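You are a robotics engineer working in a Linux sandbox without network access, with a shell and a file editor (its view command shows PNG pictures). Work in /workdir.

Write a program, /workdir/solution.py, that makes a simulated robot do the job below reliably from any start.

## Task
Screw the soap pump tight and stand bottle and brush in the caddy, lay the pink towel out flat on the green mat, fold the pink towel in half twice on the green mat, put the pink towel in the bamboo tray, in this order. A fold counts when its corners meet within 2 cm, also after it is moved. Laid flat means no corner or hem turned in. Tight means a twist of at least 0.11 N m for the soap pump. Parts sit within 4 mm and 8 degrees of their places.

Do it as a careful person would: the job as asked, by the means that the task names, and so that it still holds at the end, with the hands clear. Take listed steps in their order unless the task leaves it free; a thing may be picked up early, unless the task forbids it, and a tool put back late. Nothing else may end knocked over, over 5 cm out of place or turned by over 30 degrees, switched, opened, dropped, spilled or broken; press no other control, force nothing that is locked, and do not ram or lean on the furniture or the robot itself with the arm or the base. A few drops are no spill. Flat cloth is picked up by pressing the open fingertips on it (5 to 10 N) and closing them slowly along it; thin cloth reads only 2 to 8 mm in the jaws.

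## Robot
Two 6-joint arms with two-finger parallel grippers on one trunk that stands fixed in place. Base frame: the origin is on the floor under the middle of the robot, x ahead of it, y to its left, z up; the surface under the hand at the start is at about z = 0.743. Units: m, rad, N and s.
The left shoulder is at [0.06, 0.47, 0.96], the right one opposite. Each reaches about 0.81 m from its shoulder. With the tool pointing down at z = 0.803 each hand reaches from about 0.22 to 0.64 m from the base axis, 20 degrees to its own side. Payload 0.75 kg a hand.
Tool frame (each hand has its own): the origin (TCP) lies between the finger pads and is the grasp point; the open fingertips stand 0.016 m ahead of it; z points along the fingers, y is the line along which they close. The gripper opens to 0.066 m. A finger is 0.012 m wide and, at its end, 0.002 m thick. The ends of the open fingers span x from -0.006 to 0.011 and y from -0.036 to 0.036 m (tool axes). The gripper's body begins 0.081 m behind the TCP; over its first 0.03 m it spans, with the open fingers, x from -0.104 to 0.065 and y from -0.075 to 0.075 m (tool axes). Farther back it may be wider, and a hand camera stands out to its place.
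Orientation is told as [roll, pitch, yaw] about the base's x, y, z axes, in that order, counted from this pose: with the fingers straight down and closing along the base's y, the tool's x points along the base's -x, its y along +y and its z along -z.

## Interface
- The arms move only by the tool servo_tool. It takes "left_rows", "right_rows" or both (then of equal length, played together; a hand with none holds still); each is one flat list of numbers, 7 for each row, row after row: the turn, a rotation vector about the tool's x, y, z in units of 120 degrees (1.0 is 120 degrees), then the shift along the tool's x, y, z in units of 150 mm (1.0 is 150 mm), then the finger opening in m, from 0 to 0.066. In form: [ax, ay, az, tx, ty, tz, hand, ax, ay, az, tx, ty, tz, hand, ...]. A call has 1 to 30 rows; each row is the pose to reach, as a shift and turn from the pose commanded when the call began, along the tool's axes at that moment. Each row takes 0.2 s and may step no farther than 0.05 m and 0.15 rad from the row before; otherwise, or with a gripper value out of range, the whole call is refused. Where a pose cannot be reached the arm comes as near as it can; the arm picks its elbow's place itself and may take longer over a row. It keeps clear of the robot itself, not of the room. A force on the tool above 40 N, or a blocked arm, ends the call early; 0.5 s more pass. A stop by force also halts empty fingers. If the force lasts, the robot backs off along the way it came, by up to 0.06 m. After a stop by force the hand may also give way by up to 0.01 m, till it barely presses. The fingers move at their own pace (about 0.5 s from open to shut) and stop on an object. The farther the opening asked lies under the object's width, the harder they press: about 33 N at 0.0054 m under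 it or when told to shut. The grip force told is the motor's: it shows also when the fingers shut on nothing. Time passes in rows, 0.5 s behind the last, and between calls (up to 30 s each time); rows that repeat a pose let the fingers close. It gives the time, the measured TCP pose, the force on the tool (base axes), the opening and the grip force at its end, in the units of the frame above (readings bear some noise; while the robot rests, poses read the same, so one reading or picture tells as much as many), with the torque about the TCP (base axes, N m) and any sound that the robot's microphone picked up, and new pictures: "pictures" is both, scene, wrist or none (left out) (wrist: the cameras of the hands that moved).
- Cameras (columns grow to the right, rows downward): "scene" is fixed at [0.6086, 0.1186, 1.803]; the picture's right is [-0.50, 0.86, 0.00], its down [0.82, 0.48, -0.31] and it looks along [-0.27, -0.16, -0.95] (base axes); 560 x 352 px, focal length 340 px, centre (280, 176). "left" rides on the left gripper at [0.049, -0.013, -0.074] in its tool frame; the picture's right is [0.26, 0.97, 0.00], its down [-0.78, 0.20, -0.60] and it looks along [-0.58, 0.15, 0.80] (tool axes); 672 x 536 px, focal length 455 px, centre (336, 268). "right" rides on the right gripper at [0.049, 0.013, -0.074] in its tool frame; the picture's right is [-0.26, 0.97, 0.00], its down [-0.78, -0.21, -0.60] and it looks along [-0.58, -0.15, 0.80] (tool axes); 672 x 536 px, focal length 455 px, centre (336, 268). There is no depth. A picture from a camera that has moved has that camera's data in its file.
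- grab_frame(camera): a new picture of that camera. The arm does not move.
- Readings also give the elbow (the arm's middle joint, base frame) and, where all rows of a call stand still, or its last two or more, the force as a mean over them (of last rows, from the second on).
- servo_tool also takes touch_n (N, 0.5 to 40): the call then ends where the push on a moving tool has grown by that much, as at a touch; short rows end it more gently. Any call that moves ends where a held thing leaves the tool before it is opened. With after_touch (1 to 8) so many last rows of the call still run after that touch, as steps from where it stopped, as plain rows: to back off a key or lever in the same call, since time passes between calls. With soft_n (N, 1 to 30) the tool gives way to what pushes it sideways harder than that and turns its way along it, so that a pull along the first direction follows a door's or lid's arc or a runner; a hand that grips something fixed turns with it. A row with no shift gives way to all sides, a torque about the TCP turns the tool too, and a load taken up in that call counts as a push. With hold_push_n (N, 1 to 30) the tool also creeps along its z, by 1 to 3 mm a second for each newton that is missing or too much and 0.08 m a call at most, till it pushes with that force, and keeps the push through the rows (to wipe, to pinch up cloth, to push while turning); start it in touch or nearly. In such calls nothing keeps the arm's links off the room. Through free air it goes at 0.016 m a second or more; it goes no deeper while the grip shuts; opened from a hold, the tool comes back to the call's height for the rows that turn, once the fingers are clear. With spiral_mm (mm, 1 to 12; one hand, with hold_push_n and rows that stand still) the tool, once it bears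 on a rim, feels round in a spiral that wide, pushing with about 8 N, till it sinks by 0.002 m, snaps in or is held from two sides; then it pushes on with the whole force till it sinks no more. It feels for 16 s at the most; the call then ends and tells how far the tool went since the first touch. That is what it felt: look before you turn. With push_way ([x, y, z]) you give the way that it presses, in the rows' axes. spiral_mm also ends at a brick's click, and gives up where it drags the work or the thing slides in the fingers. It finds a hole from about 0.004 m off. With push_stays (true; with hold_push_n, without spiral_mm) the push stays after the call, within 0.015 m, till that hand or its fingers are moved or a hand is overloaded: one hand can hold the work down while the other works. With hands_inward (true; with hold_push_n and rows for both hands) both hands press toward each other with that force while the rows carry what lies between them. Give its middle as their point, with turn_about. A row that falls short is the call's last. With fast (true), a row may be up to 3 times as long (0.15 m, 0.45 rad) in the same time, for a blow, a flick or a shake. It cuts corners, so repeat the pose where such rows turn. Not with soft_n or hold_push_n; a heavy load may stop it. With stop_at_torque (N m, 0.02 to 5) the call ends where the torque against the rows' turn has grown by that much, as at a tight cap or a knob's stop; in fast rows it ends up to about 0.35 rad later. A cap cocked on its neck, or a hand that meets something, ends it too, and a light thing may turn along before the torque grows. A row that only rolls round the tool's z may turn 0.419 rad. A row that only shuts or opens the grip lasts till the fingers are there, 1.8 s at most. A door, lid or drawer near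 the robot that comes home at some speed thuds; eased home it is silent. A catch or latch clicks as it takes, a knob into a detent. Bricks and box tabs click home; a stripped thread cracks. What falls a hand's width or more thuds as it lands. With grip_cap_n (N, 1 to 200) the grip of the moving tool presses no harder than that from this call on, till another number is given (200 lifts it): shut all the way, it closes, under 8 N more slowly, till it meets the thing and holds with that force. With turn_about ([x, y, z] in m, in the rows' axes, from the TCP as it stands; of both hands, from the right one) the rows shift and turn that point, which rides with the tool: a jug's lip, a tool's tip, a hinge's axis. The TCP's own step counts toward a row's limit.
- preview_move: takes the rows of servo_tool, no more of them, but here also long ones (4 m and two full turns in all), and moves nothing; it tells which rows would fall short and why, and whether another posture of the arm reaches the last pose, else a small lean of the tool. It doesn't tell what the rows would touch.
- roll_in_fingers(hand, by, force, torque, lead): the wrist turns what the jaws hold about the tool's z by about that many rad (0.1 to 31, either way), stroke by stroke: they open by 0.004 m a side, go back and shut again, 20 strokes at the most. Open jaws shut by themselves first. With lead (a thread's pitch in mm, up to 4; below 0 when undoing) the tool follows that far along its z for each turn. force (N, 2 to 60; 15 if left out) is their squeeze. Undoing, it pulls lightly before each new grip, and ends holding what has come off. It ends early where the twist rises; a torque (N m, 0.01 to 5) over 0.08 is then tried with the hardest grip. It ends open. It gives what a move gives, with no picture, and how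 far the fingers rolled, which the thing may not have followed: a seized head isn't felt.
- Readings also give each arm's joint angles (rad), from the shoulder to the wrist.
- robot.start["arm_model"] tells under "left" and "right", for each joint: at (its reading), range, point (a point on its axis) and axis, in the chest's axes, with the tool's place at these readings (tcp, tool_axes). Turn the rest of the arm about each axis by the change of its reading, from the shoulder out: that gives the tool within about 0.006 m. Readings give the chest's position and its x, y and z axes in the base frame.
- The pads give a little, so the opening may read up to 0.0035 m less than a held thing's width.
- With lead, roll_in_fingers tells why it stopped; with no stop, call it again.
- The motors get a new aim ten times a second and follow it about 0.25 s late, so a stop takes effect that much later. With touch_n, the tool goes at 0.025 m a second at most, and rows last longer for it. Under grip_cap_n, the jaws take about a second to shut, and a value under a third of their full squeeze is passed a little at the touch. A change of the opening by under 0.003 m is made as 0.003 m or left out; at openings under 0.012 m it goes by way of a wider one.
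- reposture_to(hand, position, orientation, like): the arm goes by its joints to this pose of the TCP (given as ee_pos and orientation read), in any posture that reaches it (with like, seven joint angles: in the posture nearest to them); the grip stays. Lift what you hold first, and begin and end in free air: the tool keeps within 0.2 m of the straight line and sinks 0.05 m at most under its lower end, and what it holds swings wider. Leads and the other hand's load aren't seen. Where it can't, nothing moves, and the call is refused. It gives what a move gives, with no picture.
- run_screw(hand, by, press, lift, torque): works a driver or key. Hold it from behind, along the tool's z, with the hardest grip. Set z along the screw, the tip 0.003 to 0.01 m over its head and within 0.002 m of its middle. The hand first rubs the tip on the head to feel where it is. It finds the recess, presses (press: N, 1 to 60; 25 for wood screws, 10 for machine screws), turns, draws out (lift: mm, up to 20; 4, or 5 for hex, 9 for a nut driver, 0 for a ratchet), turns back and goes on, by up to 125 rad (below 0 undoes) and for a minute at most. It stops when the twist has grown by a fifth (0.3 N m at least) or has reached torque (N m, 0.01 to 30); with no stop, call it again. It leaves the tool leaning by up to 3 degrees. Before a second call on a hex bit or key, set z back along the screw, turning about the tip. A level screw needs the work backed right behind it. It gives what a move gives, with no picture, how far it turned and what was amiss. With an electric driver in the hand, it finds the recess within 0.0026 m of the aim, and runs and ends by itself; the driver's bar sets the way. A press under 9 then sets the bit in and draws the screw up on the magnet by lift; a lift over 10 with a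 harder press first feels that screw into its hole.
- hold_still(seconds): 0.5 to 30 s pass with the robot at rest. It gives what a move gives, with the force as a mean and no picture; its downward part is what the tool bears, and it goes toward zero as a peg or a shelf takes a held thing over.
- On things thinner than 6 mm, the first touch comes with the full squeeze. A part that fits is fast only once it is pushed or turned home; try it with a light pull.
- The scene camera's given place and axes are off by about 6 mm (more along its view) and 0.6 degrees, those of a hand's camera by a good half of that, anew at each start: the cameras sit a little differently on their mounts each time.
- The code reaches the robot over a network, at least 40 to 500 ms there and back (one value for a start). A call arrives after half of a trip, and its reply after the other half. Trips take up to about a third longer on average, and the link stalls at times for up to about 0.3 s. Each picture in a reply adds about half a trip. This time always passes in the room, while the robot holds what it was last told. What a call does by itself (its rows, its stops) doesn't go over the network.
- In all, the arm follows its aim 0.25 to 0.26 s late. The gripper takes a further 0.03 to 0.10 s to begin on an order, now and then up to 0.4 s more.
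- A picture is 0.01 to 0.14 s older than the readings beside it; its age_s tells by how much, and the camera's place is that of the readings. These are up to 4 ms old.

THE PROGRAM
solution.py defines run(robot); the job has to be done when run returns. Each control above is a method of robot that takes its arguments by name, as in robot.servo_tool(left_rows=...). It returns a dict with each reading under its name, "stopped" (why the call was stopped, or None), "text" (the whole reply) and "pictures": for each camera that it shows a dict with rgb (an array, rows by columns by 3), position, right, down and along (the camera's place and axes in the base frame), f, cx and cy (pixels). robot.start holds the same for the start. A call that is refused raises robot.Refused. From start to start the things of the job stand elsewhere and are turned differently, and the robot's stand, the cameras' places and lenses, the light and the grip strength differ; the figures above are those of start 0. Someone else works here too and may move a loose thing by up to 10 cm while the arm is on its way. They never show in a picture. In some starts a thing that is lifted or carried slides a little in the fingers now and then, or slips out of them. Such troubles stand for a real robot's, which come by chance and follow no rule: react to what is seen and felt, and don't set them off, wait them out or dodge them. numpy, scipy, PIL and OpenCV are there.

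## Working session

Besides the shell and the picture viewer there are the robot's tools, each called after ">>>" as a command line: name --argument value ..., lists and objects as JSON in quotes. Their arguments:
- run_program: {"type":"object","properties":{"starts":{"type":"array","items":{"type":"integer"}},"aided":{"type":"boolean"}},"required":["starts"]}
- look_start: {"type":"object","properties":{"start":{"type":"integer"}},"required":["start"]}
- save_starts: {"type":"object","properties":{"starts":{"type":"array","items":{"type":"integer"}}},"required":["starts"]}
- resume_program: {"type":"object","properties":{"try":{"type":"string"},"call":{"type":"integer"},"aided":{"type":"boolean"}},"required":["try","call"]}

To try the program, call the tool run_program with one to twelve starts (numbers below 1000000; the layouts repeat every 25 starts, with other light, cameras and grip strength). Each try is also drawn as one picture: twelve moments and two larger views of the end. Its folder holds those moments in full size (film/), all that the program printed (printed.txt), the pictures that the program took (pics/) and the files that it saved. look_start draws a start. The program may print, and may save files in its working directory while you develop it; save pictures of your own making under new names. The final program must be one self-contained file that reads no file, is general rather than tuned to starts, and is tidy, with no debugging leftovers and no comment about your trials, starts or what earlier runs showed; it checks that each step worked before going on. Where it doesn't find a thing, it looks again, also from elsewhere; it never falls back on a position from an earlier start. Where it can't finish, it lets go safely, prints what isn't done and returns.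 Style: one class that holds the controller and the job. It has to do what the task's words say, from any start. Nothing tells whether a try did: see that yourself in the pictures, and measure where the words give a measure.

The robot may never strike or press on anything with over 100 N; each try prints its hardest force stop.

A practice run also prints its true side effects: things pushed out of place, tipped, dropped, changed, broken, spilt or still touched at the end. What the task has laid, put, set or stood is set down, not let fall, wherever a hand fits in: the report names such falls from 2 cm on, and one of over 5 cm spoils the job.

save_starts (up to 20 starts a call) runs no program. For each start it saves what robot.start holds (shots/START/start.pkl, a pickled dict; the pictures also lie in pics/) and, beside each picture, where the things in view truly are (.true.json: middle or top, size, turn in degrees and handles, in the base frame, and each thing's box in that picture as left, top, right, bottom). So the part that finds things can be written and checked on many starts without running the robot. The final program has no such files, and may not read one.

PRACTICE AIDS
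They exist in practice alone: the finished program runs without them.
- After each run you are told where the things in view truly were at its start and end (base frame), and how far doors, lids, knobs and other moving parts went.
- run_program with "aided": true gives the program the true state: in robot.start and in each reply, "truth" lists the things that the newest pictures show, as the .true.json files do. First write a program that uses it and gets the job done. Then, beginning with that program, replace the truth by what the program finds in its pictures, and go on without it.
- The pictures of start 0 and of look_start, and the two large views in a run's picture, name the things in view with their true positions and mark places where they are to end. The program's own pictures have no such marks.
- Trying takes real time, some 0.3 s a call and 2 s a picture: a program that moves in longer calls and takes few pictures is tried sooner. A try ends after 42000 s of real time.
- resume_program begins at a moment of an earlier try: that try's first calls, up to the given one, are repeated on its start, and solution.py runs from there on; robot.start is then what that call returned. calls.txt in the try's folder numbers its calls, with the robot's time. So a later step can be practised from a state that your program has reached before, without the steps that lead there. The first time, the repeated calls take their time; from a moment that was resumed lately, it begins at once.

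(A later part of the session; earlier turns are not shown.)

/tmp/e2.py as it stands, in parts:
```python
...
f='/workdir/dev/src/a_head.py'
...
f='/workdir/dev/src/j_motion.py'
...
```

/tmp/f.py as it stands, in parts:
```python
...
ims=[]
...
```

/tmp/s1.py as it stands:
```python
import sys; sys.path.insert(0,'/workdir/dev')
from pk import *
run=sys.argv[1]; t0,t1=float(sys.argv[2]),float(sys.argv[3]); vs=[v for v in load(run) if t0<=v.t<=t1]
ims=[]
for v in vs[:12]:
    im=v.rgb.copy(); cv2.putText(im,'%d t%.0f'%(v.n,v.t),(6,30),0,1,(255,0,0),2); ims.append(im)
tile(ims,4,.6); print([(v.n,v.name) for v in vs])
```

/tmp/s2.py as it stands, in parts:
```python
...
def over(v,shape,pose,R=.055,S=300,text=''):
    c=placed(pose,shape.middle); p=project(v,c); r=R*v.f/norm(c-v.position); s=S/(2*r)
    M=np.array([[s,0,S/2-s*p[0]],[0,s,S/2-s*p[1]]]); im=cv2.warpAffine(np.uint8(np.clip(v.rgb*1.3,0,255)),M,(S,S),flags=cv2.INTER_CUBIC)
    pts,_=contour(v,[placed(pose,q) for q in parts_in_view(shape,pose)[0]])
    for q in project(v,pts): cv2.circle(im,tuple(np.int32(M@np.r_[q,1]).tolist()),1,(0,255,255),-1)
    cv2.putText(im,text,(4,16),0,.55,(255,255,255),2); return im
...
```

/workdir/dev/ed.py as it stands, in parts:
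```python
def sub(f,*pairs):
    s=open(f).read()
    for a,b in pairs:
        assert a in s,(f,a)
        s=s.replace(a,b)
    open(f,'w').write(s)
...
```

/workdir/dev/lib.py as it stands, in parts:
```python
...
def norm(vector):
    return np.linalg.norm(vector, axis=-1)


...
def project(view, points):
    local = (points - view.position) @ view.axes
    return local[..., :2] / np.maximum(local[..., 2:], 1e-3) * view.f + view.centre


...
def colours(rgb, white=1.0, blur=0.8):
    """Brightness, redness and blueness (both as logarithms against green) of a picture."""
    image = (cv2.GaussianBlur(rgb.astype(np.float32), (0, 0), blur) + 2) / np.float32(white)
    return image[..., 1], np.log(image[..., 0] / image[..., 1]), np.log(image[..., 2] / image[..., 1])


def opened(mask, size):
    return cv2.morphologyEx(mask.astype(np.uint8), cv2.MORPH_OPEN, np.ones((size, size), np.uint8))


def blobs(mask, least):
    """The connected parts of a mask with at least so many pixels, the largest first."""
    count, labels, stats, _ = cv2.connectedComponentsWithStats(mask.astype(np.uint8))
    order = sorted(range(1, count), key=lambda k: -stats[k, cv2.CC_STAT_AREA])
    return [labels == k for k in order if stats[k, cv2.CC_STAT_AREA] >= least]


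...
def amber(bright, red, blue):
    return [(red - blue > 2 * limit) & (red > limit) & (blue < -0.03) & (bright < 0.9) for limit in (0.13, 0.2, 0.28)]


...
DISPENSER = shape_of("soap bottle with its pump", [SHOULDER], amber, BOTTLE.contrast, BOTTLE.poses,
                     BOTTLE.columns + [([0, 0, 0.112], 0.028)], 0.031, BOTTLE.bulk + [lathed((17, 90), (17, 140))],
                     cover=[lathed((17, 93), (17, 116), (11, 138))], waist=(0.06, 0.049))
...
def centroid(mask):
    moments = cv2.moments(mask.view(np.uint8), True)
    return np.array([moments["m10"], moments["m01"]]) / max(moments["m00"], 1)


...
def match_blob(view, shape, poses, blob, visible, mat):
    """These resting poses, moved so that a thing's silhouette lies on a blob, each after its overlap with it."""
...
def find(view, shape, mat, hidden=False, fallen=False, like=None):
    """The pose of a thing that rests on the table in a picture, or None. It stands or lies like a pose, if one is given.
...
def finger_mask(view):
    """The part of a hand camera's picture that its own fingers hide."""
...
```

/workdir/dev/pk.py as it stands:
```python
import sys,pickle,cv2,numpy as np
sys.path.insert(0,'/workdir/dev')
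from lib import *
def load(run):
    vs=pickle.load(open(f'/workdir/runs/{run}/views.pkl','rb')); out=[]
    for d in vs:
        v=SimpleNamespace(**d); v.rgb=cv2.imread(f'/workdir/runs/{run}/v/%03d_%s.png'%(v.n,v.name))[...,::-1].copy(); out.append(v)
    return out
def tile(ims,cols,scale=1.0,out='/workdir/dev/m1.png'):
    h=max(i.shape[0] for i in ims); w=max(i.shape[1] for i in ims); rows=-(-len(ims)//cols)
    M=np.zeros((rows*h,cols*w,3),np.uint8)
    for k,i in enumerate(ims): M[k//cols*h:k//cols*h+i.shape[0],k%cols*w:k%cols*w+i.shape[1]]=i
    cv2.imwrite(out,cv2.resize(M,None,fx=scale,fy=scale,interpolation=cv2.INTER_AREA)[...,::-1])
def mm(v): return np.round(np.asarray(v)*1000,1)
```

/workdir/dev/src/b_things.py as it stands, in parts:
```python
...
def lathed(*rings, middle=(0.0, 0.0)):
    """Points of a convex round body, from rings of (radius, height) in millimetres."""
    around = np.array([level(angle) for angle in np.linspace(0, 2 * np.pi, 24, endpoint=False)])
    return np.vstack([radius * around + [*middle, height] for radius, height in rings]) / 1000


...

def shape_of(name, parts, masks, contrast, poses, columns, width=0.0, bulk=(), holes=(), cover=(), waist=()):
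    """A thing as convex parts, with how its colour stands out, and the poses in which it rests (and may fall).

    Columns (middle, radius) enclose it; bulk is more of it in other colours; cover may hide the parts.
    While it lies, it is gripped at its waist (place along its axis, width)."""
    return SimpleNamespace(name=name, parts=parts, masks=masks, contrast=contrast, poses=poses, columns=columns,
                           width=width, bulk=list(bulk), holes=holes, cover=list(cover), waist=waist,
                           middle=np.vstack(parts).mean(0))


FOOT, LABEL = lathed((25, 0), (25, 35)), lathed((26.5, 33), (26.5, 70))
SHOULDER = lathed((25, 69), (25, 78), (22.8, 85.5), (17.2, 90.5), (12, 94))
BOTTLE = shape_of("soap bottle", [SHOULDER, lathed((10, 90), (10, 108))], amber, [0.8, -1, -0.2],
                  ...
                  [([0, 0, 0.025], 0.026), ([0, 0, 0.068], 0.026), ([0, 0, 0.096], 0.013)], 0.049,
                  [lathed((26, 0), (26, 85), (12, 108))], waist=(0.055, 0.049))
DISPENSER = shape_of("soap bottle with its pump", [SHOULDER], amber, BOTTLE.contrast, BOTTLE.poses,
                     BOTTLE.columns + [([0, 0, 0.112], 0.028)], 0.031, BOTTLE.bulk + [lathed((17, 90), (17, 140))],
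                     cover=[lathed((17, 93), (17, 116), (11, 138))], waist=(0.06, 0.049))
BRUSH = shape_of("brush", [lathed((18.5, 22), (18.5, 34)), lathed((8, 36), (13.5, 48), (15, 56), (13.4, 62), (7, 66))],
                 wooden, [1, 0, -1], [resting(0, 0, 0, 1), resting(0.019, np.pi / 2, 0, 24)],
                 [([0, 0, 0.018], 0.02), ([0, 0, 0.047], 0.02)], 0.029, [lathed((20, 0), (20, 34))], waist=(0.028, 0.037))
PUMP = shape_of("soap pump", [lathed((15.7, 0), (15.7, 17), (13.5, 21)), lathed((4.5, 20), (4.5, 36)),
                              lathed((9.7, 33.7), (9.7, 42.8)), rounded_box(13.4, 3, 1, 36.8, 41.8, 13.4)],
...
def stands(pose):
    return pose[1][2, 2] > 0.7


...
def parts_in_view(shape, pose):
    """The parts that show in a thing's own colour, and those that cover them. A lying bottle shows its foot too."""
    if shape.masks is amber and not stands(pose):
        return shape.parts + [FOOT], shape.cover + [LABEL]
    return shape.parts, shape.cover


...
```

View /workdir/dev/m1.png

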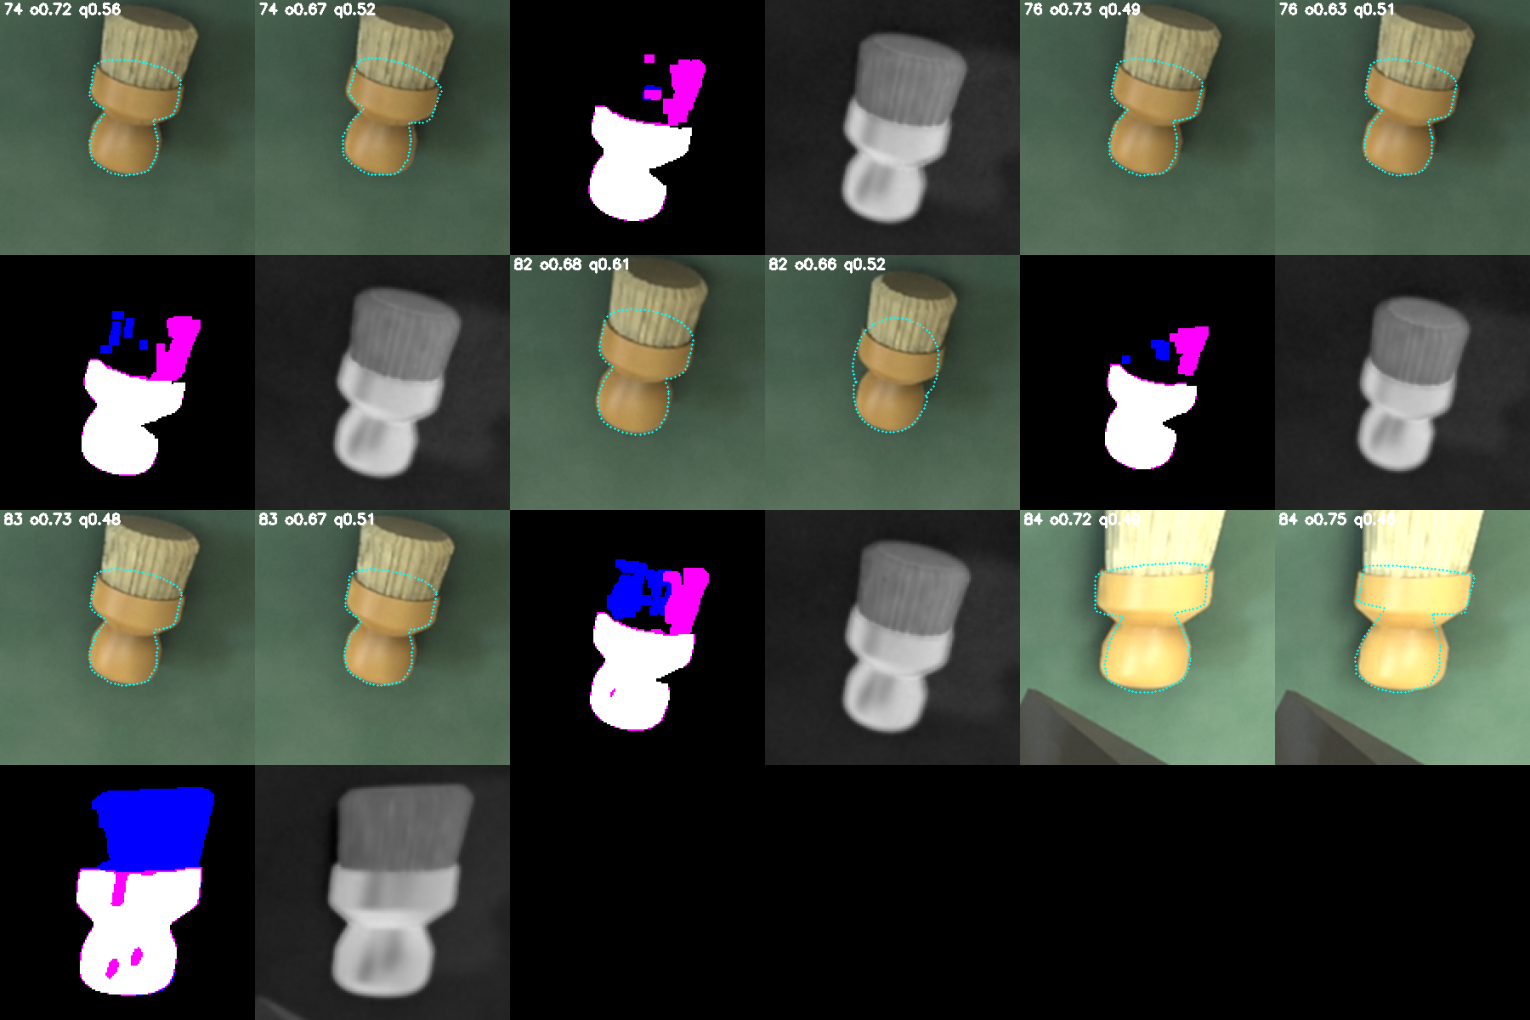

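```bash
cd /workdir/dev; cp -r src /tmp/src_042; cat ed.py; python3 - <<'E'
from ed import *
sub('src/b_things.py',
('''def shape_of(name, parts, masks, contrast, poses, columns, width=0.0, bulk=(), holes=(), cover=(), waist=()):''',
 '''def shape_of(name, parts, masks, contrast, poses, columns, width=0.0, bulk=(), holes=(), cover=(), waist=(), low=([], [])):'''),
('''    While it lies, it is gripped at its waist (place along its axis, width)."""''',
 '''    While it lies, its low parts and their cover show too, and it is gripped at its waist (place along its axis, width)."""'''),
('''cover=list(cover), waist=waist,
''','''cover=list(cover), waist=waist, low=low,
'''),
('''FOOT, LABEL = lathed((25, 0), (25, 35)), lathed((26.5, 33), (26.5, 70))
''','''FOOT_AND_LABEL = [lathed((25, 0), (25, 35))], [lathed((26.5, 33), (26.5, 70))]
TAPER_AND_BRISTLES = [lathed((18.5, 34), (10.5, 41))], [lathed((20, 0), (19.5, 22))]
'''),
('''waist=(0.055, 0.049))''','''waist=(0.055, 0.049), low=FOOT_AND_LABEL)'''),
('''waist=(0.06, 0.049))''','''waist=(0.06, 0.049), low=FOOT_AND_LABEL)'''),
('''0.029, [lathed((20, 0), (20, 34))], waist=(0.028, 0.037))''','''0.029, [lathed((20, 0), (20, 34))],
                 waist=(0.028, 0.037), low=TAPER_AND_BRISTLES)'''),
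('''    """The parts that show in a thing's own colour, and those that cover them. A lying bottle shows its foot too."""
    if shape.masks is amber and not stands(pose):
        return shape.parts + [FOOT], shape.cover + [LABEL]
    return shape.parts, shape.cover
''','''    """The parts that show in a thing's own colour, and those that cover them."""
    if stands(pose):
        return shape.parts, shape.cover
    return shape.parts + shape.low[0], shape.cover + shape.low[1]
'''))
E
./build.sh; python3 /tmp/s2.py; ls ../runs | cut -c1-3 | uniq -c; grep -l "see brush.*tilt 90" ../runs/*/log.txt
```

```text
def sub(f,*pairs):
    s=open(f).read()
    for a,b in pairs:
        assert a in s,(f,a)
        s=s.replace(a,b)
    open(f,'w').write(s)
def between(f,a,b,new):
    s=open(f).read(); i=s.index(a); k=s.index(b,i+1) if b else len(s)
    open(f,'w').write(s[:i]+new+s[k:])
built Sat Jan 2 01:01:38 UTC 2027
74 True [(np.float64(0.68), np.float64(0.46), np.True_), (np.float64(0.59), np.float64(0.43), np.True_), (np.float64(0.89), np.float64(0.71), np.False_), (np.float64(0.75), np.float64(0.68), np.False_), (np.float64(0.7), np.float64(0.51), np.False_), (np.float64(0.62), np.float64(0.33), np.False_)]
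76 True [(np.float64(0.69), np.float64(0.46), np.True_), (np.float64(0.6), np.float64(0.5), np.True_), (np.float64(0.9), np.float64(0.69), np.False_), (np.float64(0.75), np.float64(0.68), np.False_), (np.float64(0.71), np.float64(0.55), np.False_), (np.float64(0.63), np.float64(0.31), np.False_)]
82 True [(np.float64(0.66), np.float64(0.52), np.True_), (np.float64(0.89), np.float64(0.78), np.False_), (np.float64(0.74), np.float64(0.77), np.False_), (np.float64(0.7), np.float64(0.64), np.False_), (np.float64(0.61), np.float64(0.3), np.False_)]
83 True [(np.float64(0.7), np.float64(0.47), np.True_), (np.float64(0.67), np.float64(0.49), np.True_), (np.float64(0.59), np.float64(0.46), np.True_), (np.float64(0.92), np.float64(0.68), np.False_), (np.float64(0.75), np.float64(0.66), np.False_), (np.float64(0.71), np.float64(0.55), np.False_), (np.float64(0.66), np.float64(0.4), np.False_)]
84 True [(np.float64(0.65), np.float64(0.31), np.True_), (np.float64(0.93), np.float64(0.61), np.False_), (np.float64(0.79), np.float64(0.53), np.False_), (np.float64(0.73), np.float64(0.58), np.False_), (np.float64(0.73), np.float64(0.35), np.False_)]
      1 004
      2 005
      2 006
      2 007
      6 008
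      3 009
      6 010
      1 011
      1 012
     12 013
      4 014
      6 015
      6 016
     12 017
      1 018
      1 019
     12 020
     12 021
     12 022
     12 023
     12 024
     12 025
      1 026
     12 027
     12 028
     12 029
     12 030
     12 031
     12 037
     12 038
      1 039
     12 040
     12 042
../runs/028_start318/log.txt
../runs/042_start1102/log.txt
../runs/042_start1105/log.txt
```

View /workdir/dev/m1.png

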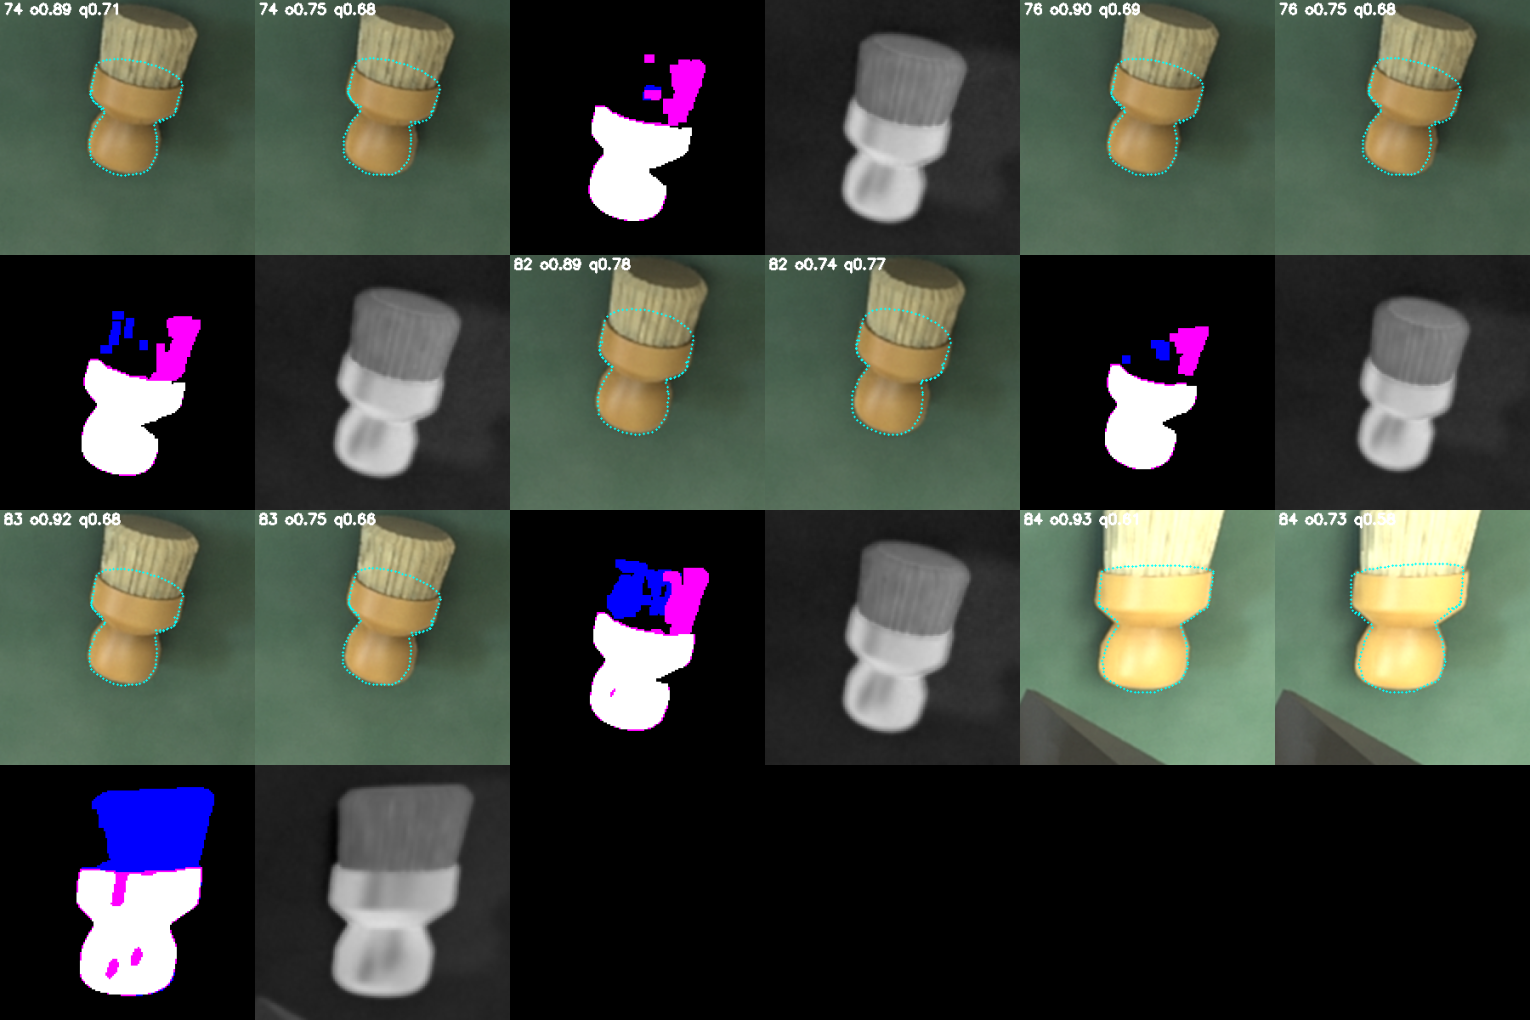

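```bash
cd /workdir; for s in 1109; do echo == $s; grep -v "^ *$" runs/042_start$s/log.txt | cut -c1-260 | grep -v TOWEL | grep -n -B3 -A16 "DROP" | tail -70; done
```

```text
== 1109
10-[ 51.2]   see soap bottle [423.1, 371.9, 740.0] tilt 0 err [-4.8, 0.9, -0.0] q 0.82 
11-[ 55.0]   see soap bottle [423.9, 372.4, 741.6] tilt 0 err [-4.1, 1.4, 1.6] q 0.89 
12-[ 59.4] grip soap bottle 47.6 [ 3.6 -0.7 61.7]
13:[ 59.4] DROP soap bottle carry 14/18 [349.8, 84.0, 758.2]
14-[ 67.0] FELL [[0.355, 0.081, 0.797], 0, -137.0] width 47.9
15-[ 67.0] RETRY RuntimeError('the way of the soap bottle was blocked') ['screw_on_pump', 'put_on_pump', 'fetch_bottle', 'put_down', 'carry', 'carry']
16-[ 76.2] left 3 at [313.5  24.9 820.1] err [ 1.8 -2.  16.5] F [1.0, -2.7, 1.7] w 47.9 stopped in row 3 (left hand): the force on the tool passed its limit at 42 N (the readings are from after the stop); the commanded pose is now the measured one
17-[ 87.1]   see soap bottle [311.2, 28.3, 743.0] tilt 0 err [-1.8, -0.7, 0.0] q 0.00 
18-[ 90.5]   see soap pump [520.3, 283.0, 759.5] tilt 103 err [-2.8, 0.4, 0.5] q 0.00 
19-[ 96.9]   see soap pump [519.9, 284.5, 759.5] tilt 103 err [-3.1, 1.8, 0.5] q 0.98 
20-[ 98.7]   see soap pump [519.9, 283.7, 759.5] tilt 103 err [-3.0, 1.1, 0.5] q 0.99 
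21-[102.3]   see soap pump [520.2, 284.1, 760.6] tilt 103 err [-2.8, 1.5, 1.6] q 0.94 
22-[108.3] grip soap pump 30.8 [13.8  0.1  3. ]
23:[108.3] DROP soap pump lay 13/19 [386.0, 211.1, 777.0]
24-[115.6] FELL [[0.413, 0.211, 0.757], 104, 30.0] width 30.8
25-[115.6] RETRY RuntimeError('the way of the soap pump was blocked') ['screw_on_pump', 'put_on_pump', 'set_upright', 'lay_outward', 'put_down', 'carry', 'carry']
26-[135.9]   see soap bottle [311.9, 29.2, 743.0] tilt 0 err [-1.1, 0.2, 0.0] q 0.00 
27-[138.4]   see soap pump [349.8, 171.3, 762.5] tilt 103 err [-2.6, -1.2, -0.5] q 0.00 
28-[145.2]   see soap pump [349.4, 173.2, 762.5] tilt 103 err [-3.0, 0.7, -0.6] q 0.88 
29-[151.4] grip soap pump 30.8 [13.2  0.9 13.7]
30:[151.4] DROP soap pump stand 10/14 [425.5, 125.4, 773.3]
31-[159.7] FELL [[0.462, 0.107, 0.759], 105, -57.0] width 0.0
32-[164.1] left 1 at [450.6 105.5 789.3] err [ 2.  -5.8 15.4] F [-0.4, -0.9, 2.5] w 0.0 stopped in row 1 (left hand): the force on the tool passed its limit at 48 N (the readings are from after the stop); the commanded pose is now the measured one
33-[164.1] RETRY RuntimeError('the soap pump slipped from the fingers') ['screw_on_pump', 'put_on_pump', 'set_upright', 'stand_up', 'set_down', 'check_hold']
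34-[175.0]   see soap bottle [310.5, 28.1, 743.0] tilt 0 err [-2.5, -0.9, 0.0] q 0.00 
35-[177.4]   see soap pump [465.5, 108.8, 762.5] tilt 103 err [-3.0, 0.1, -0.5] q 0.00 
36-[182.1]   see soap pump [467.4, 109.8, 762.5] tilt 103 err [-1.0, 1.4, -0.5] q 0.72 
37-[184.4]   see soap pump [465.6, 108.8, 762.5] tilt 103 err [-2.5, 1.0, -0.5] q 0.70 
38-[188.6]   see soap pump [467.7, 108.9, 758.4] tilt 103 err [-0.4, 1.1, -4.6] q 0.71 
39-[197.8] grip soap pump 31.8 [14.1  0.2  9.8]
40-[210.7]   see soap pump [341.1, 182.6, 762.5] tilt 103 err [-0.8, 0.2, -0.5] q 0.00 
41-[217.5]   see soap pump [339.6, 183.4, 765.5] tilt 103 err [-2.5, 0.8, 2.5] q 0.73 
42-[223.2] grip soap pump 31.1 [13.1 -0.  12.9]
43-[238.0]   see soap pump [452.0, 107.9, 743.0] tilt 0 err [-1.3, -0.2, 0.5] q 0.00 
44-[244.1]   see soap pump [450.2, 108.6, 743.0] tilt 0 err [-3.2, 0.6, 0.5] q 0.99 
45-[245.8]   see soap pump [450.3, 108.4, 743.0] tilt 0 err [-3.1, 0.5, 0.5] q 1.00 
46-[249.4]   see soap pump [450.6, 108.7, 744.1] tilt 0 err [-2.9, 0.8, 1.6] q 1.00 
--
72-[380.6]   see soap bottle with its pump [310.5, 32.9, 743.0] tilt 0 err [-3.5, 1.9, -0.0] q 1.00 
73-[384.1]   see soap bottle with its pump [311.4, 31.5, 743.3] tilt 0 err [-2.6, 0.5, 0.3] q 1.00 
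74-[389.3] grip soap bottle with its pump 31.1 [ -0.4  -0.9 118.7]
75:[389.3] DROP soap bottle with its pump seat 11/18 [323.1, 255.9, 791.0]
76-[396.5] FELL [[0.324, 0.264, 0.796], 7, 165.0] width 0.0
77-[396.5] RETRY RuntimeError('the soap bottle with its pump slipped from the fingers') ['stand_in_caddy', 'stand_in_caddy', 'seat', 'carry', 'carry', 'check_hold']
78-[404.0]   see caddy [291.6, 360.7, 739.8] tilt 0 err [-2.4, -1.3, -0.2] q 0.00 
79-[406.6]   see soap bottle with its pump NONE
80-[410.2]   see soap bottle with its pump NONE
81-[413.6]   see soap bottle with its pump NONE
82-[415.7]   see soap bottle with its pump NONE
83-[418.6]   see soap bottle with its pump NONE
84-[420.9]   see soap bottle with its pump NONE
85-[423.5]   see soap bottle with its pump NONE
86-[425.7]   see soap bottle with its pump NONE
87-[428.2]   see soap bottle with its pump NONE
88-[430.5]   see soap bottle with its pump NONE
89-[430.5] RETRY RuntimeError('the soap bottle with its pump was not found') ['stand_in_caddy', 'stand_in_caddy', 'set_upright', 'locate']
90-[436.0]   see caddy [291.9, 360.6, 739.8] tilt 0 err [-2.1, -1.4, -0.2] q 0.00 
91-[438.6]   see soap bottle with its pump NONE
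```

```bash
cd /workdir; python3 /tmp/s1.py 042_start1108 484 510
```

```text
[(86, 'scene'), (87, 'scene'), (88, 'left'), (89, 'left'), (90, 'scene'), (91, 'left'), (92, 'left'), (93, 'left'), (94, 'left'), (95, 'left'), (96, 'left'), (97, 'left'), (98, 'left'), (99, 'scene')]
```

View /workdir/dev/m1.png

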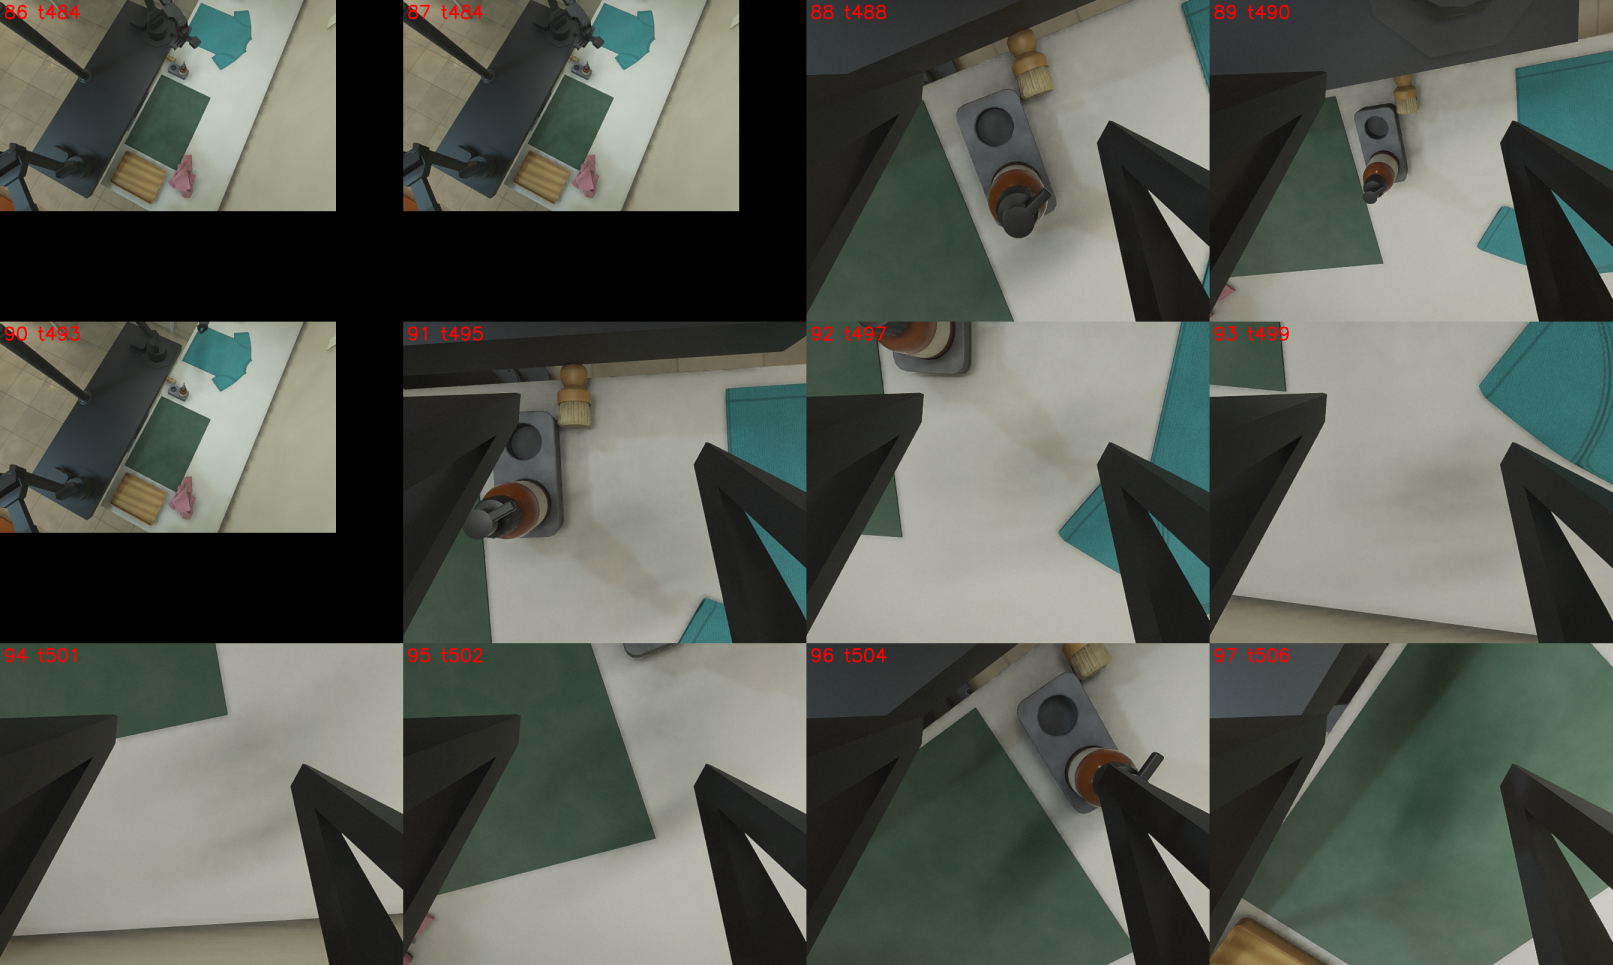

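```bash
cd /workdir; python3 /tmp/s1.py 042_start1109 396 432
```

```text
[(53, 'scene'), (54, 'scene'), (55, 'left'), (56, 'left'), (57, 'scene'), (58, 'left'), (59, 'left'), (60, 'left'), (61, 'left'), (62, 'left'), (63, 'left'), (64, 'left'), (65, 'left'), (66, 'scene')]
```

View /workdir/dev/m1.png

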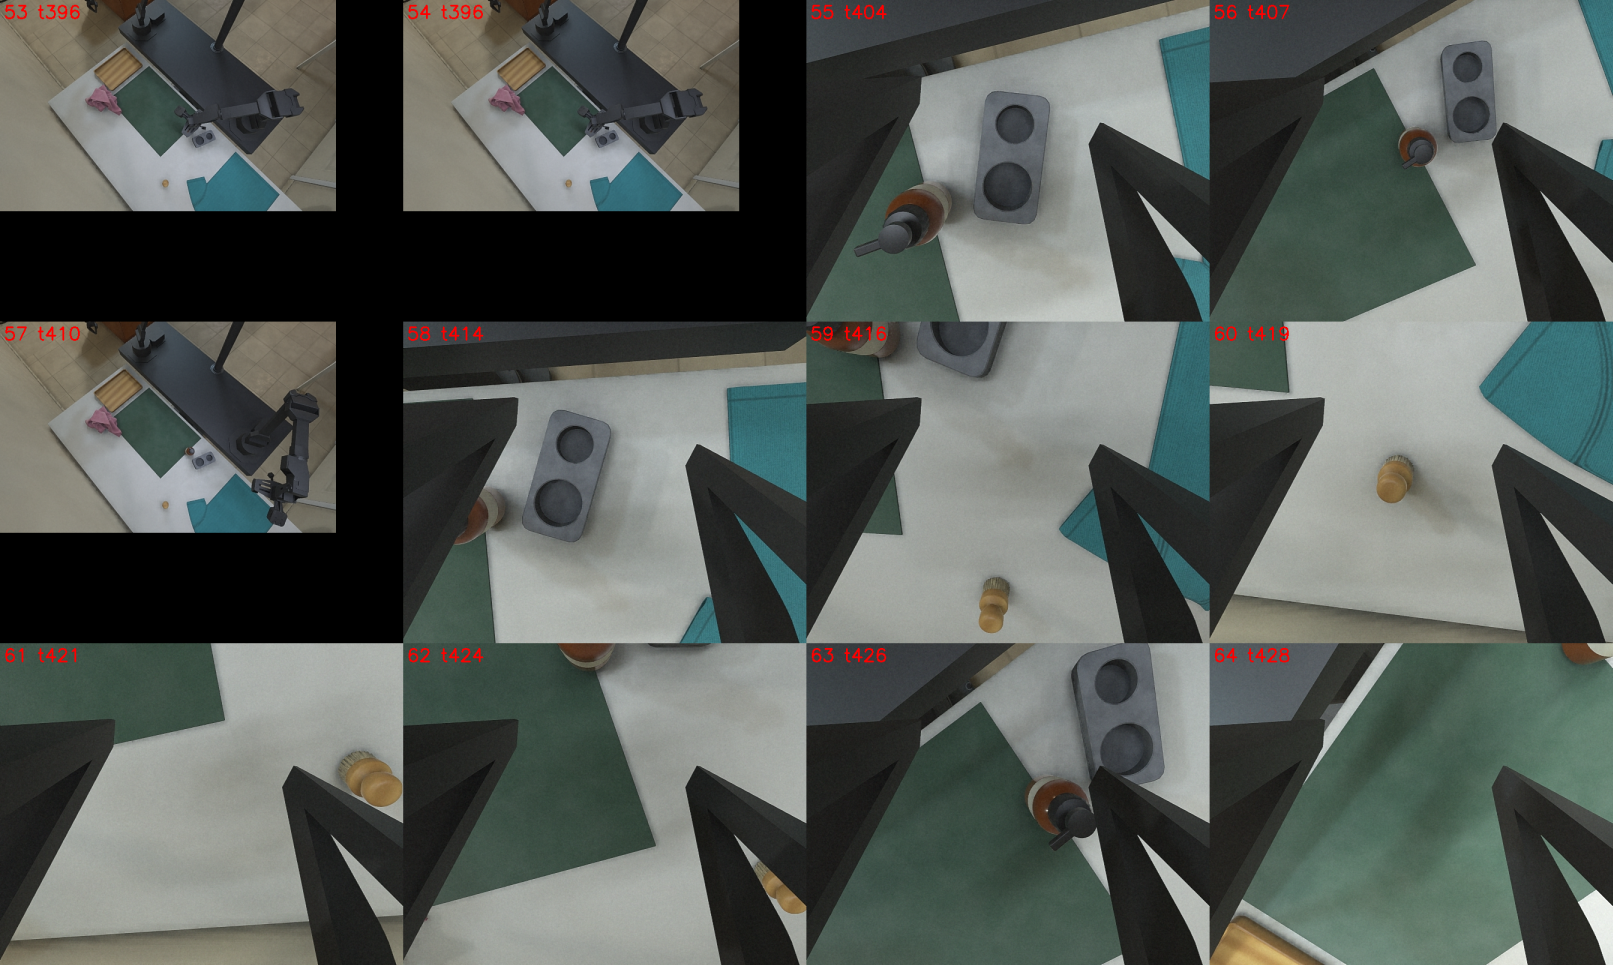

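```bash
cd /workdir/dev; cat > /tmp/s3.py <<'E'
import sys; sys.path.insert(0,'/workdir/dev'); sys.path.insert(0,'/tmp')
from pk import *
from s2 import over
vs=load('042_start1109'); ims=[]
for n in (55,56,57,63):
    v=vs[n]; p=find(v,DISPENSER,v.mat,False,True); print(n,p is not None,[(round(float(o),2),round(float(q),2),bool(stands(p))) for o,p,q in find.fits])
    for o,p,q in sorted(find.fits,key=lambda f:-f[0]-2*f[2])[:1]: ims.append(over(v,DISPENSER,p,text='%d o%.2f q%.2f'%(n,o,q)))
    b,r,bl=colours(v.rgb,v.white,.7); c=np.int32(project(v,np.array([.324,.264,.82]))); R=75 if v.name!='scene' else 20
    ms=[opened(m,5 if v.name!='scene' else 3)[c[1]-R:c[1]+R,c[0]-R:c[0]+R] for m in amber(b,r,bl)]
    ims.append(cv2.resize(np.uint8(np.dstack(ms)*255),(300,300),interpolation=0))
    ims.append(cv2.resize(v.rgb[c[1]-R:c[1]+R,c[0]-R:c[0]+R],(300,300)))
    for m in amber(b,r,bl):
        for blob in map(silhouette_of,blobs(opened(m&~finger_mask(v),5 if v.name!='scene' else 3),25)[:4]):
            if norm(centroid(blob)-c)<R: print('   ',blob.sum(),np.median(r[blob]).round(2),[round(o,2) for o,p in match_blob(v,DISPENSER,DISPENSER.poses[0],blob,~finger_mask(v),v.mat)])
tile(ims,6,.85)
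E
python3 /tmp/s3.py
```

```text
55 True [(0.59, 0.82, True)]
    3116 0.4 [np.float64(0.59)]
    2630 0.45 [np.float64(0.45)]
    1780 0.55 [np.float64(0.25)]
56 False []
    1225 0.49 [np.float64(0.2)]
    35 0.34 []
    1055 0.52 [np.float64(0.18)]
    903 0.54 [np.float64(0.15)]
57 False []
    34 0.41 [np.float64(0.08)]
63 False []
    3172 0.49 [np.float64(0.39)]
    102 0.21 []
    2798 0.5 [np.float64(0.36)]
    2413 0.52 [np.float64(0.31)]
```

View /workdir/dev/m1.png

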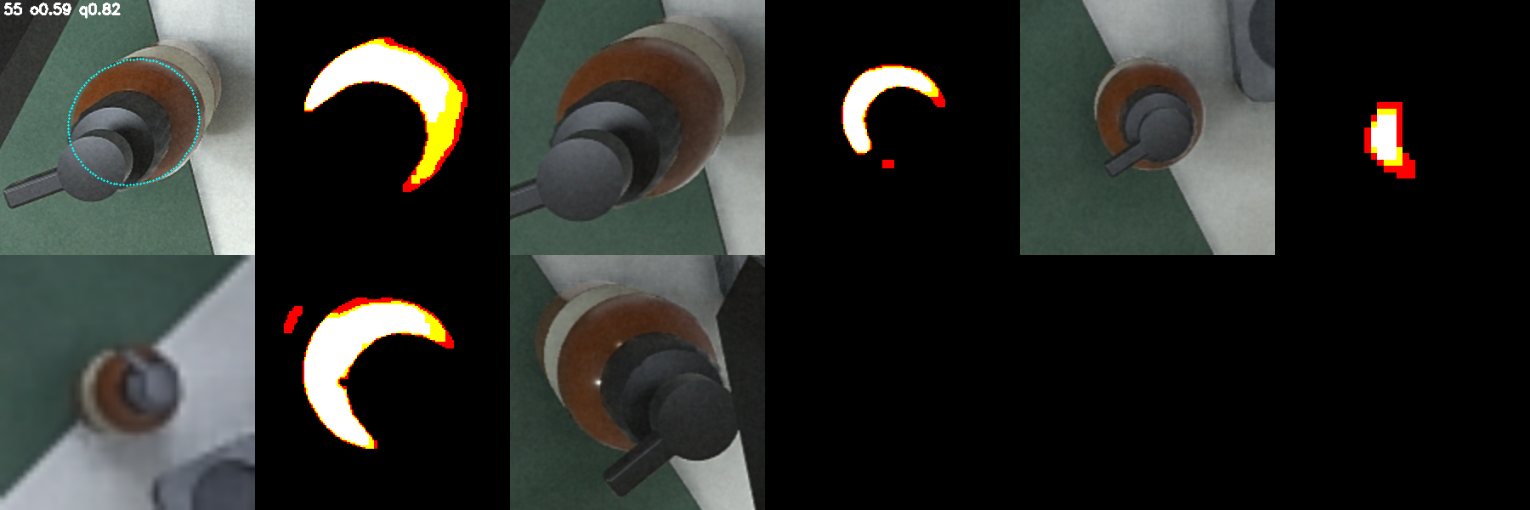

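```bash
cd /workdir; python3 - <<'E'
import re,glob,numpy as np
out=[]
for f in sorted(glob.glob('runs/0[234][0-9]_start*/log.txt')):
    if int(f[5:8])<27: continue
    L=open(f).read().split('\n')
    for i,l in enumerate(L):
        if '] grip ' in l:
            name=re.search(r'grip ([a-z ]+) \d',l).group(1)
            for m in L[i+1:i+8]:
                if 'DROP' in m or 'RETRY' in m: break
                r=re.search(r'see '+name+r' \[.*err \[(.*?)\] q (\S+) moved \[(.*?)\]',m)
                if r and float(re.search(r'\[[\d.]+, [-\d.]+, ([\d.]+)\]',m).group(1))>770:
                    e=np.array(eval(r.group(1))); mv=np.array(eval(r.group(3))); out.append((f[5:18],name,e[2],mv[2],float(r.group(2)))); break
z=np.array([o[2]-o[3] for o in out]); print(len(out),np.percentile(z,[0,5,50,95,100]))
for o in out:
    if abs(o[2]-o[3])>4.5: print(o)
E
grep -h "force on the tool" runs/0{27,28,38,42}*/log.txt | cut -c1-110 | head -40; grep -H "met something" runs/0{31,37,40}*/printed.txt
```

```text
95 [-1.7  -0.6   1.4   3.49  7.7 ]
('028_start319/', 'soap bottle with its pump', np.float64(7.8), np.float64(0.1), 0.49)
('042_start1104', 'brush', np.float64(3.8), np.float64(-1.0), 0.91)
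[424.8] left 12 at [281.  214.1 761.7] err [-31.    1.1   1.1] F [-1.0, -0.5, 7.1] w 53.9 stopped in row 2 (le
[424.8] right 12 at [ 250.4 -162.   769.5] err [-32.9   4.3   0.2] F [-0.1, 1.0, 0.4] w 51.8 stopped in row 2 
[447.9] left 12 at [282.7 158.1 761.9] err [-22.9  -4.4   1.8] F [4.4, -4.7, 3.7] w 39.4 stopped in row 3 (rig
[447.9] right 12 at [ 301.3 -226.4  761.5] err [-25.4   2.2   1.5] F [9.0, 6.1, 1.8] w 39.4 stopped in row 3 (
[850.0] left 12 at [312.3 173.3 765.1] err [ 0.8 31.6 -2.6] F [-0.1, 0.4, 2.3] w 45.9 stopped in row 3 (left h
[1639.0] right 2 at [ 465.8 -440.6  763.4] err [-0.4  3.3  4.1] F [-2.3, 0.5, 1.3] w 65.7 stopped in row 2 (ri
[2078.8] right 2 at [ 455.5 -439.5  763.4] err [-1.  -1.   4.2] F [-3.3, -0.2, 3.3] w 66.0 stopped in row 2 (r
[785.2] right 3 at [257.  -44.4 759.8] err [-8.8 -1.   4. ] F [6.1, 12.1, 3.9] w 65.9 stopped in row 3 (right 
[1607.7] right 3 at [269.6 -52.6 759.8] err [-5.3 -6.3  3.6] F [10.1, 17.1, -0.1] w 65.9 stopped in row 3 (rig
[848.2] right 3 at [273.8 -66.  762.3] err [-4.2 -4.5  3.7] F [6.8, 8.5, 4.9] w 65.8 stopped in row 3 (right h
[1656.5] right 2 at [ 465.2 -424.6  762.9] err [-0.4  0.9  3.7] F [-4.6, -0.4, 0.5] w 66.0 stopped in row 2 (r
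[2091.8] right 3 at [277.8 -49.5 762.3] err [-8.8 -6.3  4.1] F [5.2, 8.4, 1.1] w 66.0 stopped in row 3 (right 
[2554.2] right 3 at [272.5 -50.1 762.5] err [-7.4 -4.7  4.1] F [-2.9, -6.7, -0.6] w 65.5 stopped in row 3 (rig
[295.6] right 3 at [269.5 -47.7 762.1] err [-11.1 -10.    1.3] F [7.1, 14.5, 1.1] w 66.0 stopped in row 2 (rig
[599.6] left 12 at [325.6 181.6 762.8] err [-1.5 29.2 -3.2] F [3.4, -3.1, 3.8] w 35.1 stopped in row 4 (left h
[738.6] left 12 at [287.9 248.3 763.7] err [-3.  34.6 -2.7] F [2.1, -3.7, 3.5] w 45.4 stopped in row 3 (left h
[858.4] right 2 at [ 431.6 -393.1  762.9] err [ 0.2 -2.   3.6] F [-3.0, -0.5, 2.0] w 65.6 stopped in row 2 (ri
[2258.9] left 19 at [388.7 128.8 913. ] err [119.6 -39.  137.5] F [-5.2, -1.7, -1.8] w 3.5 stopped in row 13 (
[2258.9] right 19 at [ 385.6 -172.4  906.9] err [114.3  43.7 131.4] F [-8.0, 1.7, -2.0] w 3.5 stopped in row 1
[2059.5] right 3 at [ 354.8 -118.9  784.7] err [ 7.   5.  22.9] F [0.5, 1.0, 7.5] w 53.4 stopped in row 3 (rig
[ 69.3] left 4 at [315.5  26.6 815.7] err [ 4.2 -1.9 14.7] F [3.7, -5.6, 2.0] w 47.8 stopped in row 4 (left ha
[ 76.2] left 3 at [313.5  24.9 820.1] err [ 1.8 -2.  16.5] F [1.0, -2.7, 1.7] w 47.9 stopped in row 3 (left ha
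[164.1] left 1 at [450.6 105.5 789.3] err [ 2.  -5.8 15.4] F [-0.4, -0.9, 2.5] w 0.0 stopped in row 1 (left ha
[ 64.0] left 4 at [314.   23.8 822.9] err [ 2.3 -3.3 18.7] F [-1.4, 3.0, 2.5] w 46.9 stopped in row 3 (left ha
runs/031_start628/printed.txt:A hand met something and was stopped after 538 s.
runs/040_start1013/printed.txt:A hand met something and was stopped after 1326 s.
runs/040_start1013/printed.txt:A hand met something and was stopped after 1602 s.
```

```bash
cd /workdir; for s in 1103 1106 1104 1114; do echo == $s; grep -v "^ *$" runs/042_start$s/log.txt | cut -c1-200 | grep -v TOWEL | grep -E "DROP|FELL|RETRY|force on|FAILED|DONE" | head -14; done; cat runs/040_start1013/printed.txt
```

```text
== 1103
[ 49.7] DROP soap bottle carry 3/22 [587.2, 295.4, 758.1]
[ 54.5] FELL [[0.594, 0.294, 0.795], 0, -59.0] width 46.8
[ 54.5] RETRY RuntimeError('the way of the soap bottle was blocked') ['screw_on_pump', 'put_on_pump', 'fetch_bottle', 'put_down', 'carry', 'carry']
[203.3] DROP soap pump seat 12/16 [297.8, 95.2, 871.6]
[209.7] FELL [[0.297, 0.092, 0.764], 0, 67.0] width 0.0
[209.7] RETRY RuntimeError('the soap pump slipped from the fingers') ['screw_on_pump', 'put_on_pump', 'seat', 'carry', 'carry', 'check_hold']
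[227.4] RETRY RuntimeError('there is no room to hold the soap pump') ['screw_on_pump', 'put_on_pump', 'take', '<lambda>', 'collar_grip']
[233.2] RETRY RuntimeError('there is no room to hold the soap pump') ['screw_on_pump', 'put_on_pump', 'take', '<lambda>', 'collar_grip']
[238.6] RETRY RuntimeError('there is no room to hold the soap pump') ['screw_on_pump', 'put_on_pump', 'take', '<lambda>', 'collar_grip']
[243.9] RETRY RuntimeError('there is no room to hold the soap pump') ['screw_on_pump', 'put_on_pump', 'take', '<lambda>', 'collar_grip']
[249.5] RETRY RuntimeError('there is no room to hold the soap pump') ['screw_on_pump', 'put_on_pump', 'take', '<lambda>', 'collar_grip']
[255.0] RETRY RuntimeError('there is no room to hold the soap pump') ['screw_on_pump', 'put_on_pump', 'take', '<lambda>', 'collar_grip']
[257.7] FAILED 8 attempts have failed
== 1106
[138.5] DROP soap pump stand 10/14 [423.0, 129.5, 773.8]
[146.4] FELL [[0.429, 0.13, 0.769], 25, 112.0] width 19.0
[150.0] RETRY RuntimeError('the soap pump slipped from the fingers') ['screw_on_pump', 'put_on_pump', 'set_upright', 'stand_up', 'set_down', 'check_hold']
[246.2] DROP soap pump seat 17/21 [301.9, 86.6, 871.5]
[255.0] FELL [[0.303, 0.087, 0.764], 0, 69.0] width 0.0
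[255.0] RETRY RuntimeError('the soap pump slipped from the fingers') ['screw_on_pump', 'put_on_pump', 'seat', 'carry', 'carry', 'check_hold']
[283.4] RETRY RuntimeError('there is no room to hold the soap pump') ['screw_on_pump', 'put_on_pump', 'take', '<lambda>', 'collar_grip']
[289.4] RETRY RuntimeError('there is no room to hold the soap pump') ['screw_on_pump', 'put_on_pump', 'take', '<lambda>', 'collar_grip']
[295.3] RETRY RuntimeError('there is no room to hold the soap pump') ['screw_on_pump', 'put_on_pump', 'take', '<lambda>', 'collar_grip']
[301.4] RETRY RuntimeError('there is no room to hold the soap pump') ['screw_on_pump', 'put_on_pump', 'take', '<lambda>', 'collar_grip']
[307.3] RETRY RuntimeError('there is no room to hold the soap pump') ['screw_on_pump', 'put_on_pump', 'take', '<lambda>', 'collar_grip']
[313.3] RETRY RuntimeError('there is no room to hold the soap pump') ['screw_on_pump', 'put_on_pump', 'take', '<lambda>', 'collar_grip']
[316.1] FAILED 8 attempts have failed
== 1104
[ 54.8] DROP soap bottle carry 2/15 [378.3, 264.7, 758.2]
[ 59.6] FELL [[0.372, 0.271, 0.796], 4, -101.0] width 47.8
[ 59.6] RETRY RuntimeError('the way of the soap bottle was blocked') ['screw_on_pump', 'put_on_pump', 'fetch_bottle', 'put_down', 'carry', 'carry']
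[ 69.3] left 4 at [315.5  26.6 815.7] err [ 4.2 -1.9 14.7] F [3.7, -5.6, 2.0] w 47.8 stopped in row 4 (left hand): the force on the tool passed its limit at 40 N (the readings are from after the stop)
[ 98.6] DROP soap pump lay 15/18 [384.4, 201.0, 777.0]
[105.8] FELL [[0.401, 0.194, 0.757], 104, -7.0] width 30.8
[105.8] RETRY RuntimeError('the way of the soap pump was blocked') ['screw_on_pump', 'put_on_pump', 'set_upright', 'lay_outward', 'put_down', 'carry', 'carry']
[299.4] DROP soap bottle with its pump seat 4/19 [336.4, 112.5, 758.2]
[304.5] FELL [[0.334, 0.12, 0.797], 1, -123.0] width 17.2
[304.5] RETRY RuntimeError('the soap bottle with its pump slipped from the fingers') ['stand_in_caddy', 'stand_in_caddy', 'seat', 'carry', 'carry', 'check_hold']
[372.5] DROP brush seat 14/17 [506.8, 483.1, 790.7]
[380.3] FELL [[0.505, 0.49, 0.773], 0, -104.0] width 0.0
[380.3] RETRY RuntimeError('the brush slipped from the fingers') ['stand_in_caddy', 'stand_in_caddy', 'seat', 'carry', 'carry', 'check_hold']
[441.9] DONE
== 1114
[ 49.0] DROP soap bottle carry 5/23 [616.0, 241.1, 758.2]
[ 54.5] FELL [[0.621, 0.236, 0.797], 3, -158.0] width 47.1
[ 54.5] RETRY RuntimeError('the way of the soap bottle was blocked') ['screw_on_pump', 'put_on_pump', 'fetch_bottle', 'put_down', 'carry', 'carry']
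[ 64.0] left 4 at [314.   23.8 822.9] err [ 2.3 -3.3 18.7] F [-1.4, 3.0, 2.5] w 46.9 stopped in row 3 (left hand): the force on the tool passed its limit at 47 N (the readings are from after the stop)
[328.9] DONE
Attempt 1 to put the towel in the tray failed: the corners of the towel in the tray lie 22 mm apart.
Attempt 2 to put the towel in the tray failed: the lowest corner of the towel in the tray does not show.
Attempt 3 to fold the towel twice failed: the corners of the first fold do not meet.
A hand met something and was stopped after 1326 s.
Attempt 4 to put the towel in the tray failed: the corners of the towel in the tray lie 19 mm apart.
A hand met something and was stopped after 1602 s.
The job is done.
```

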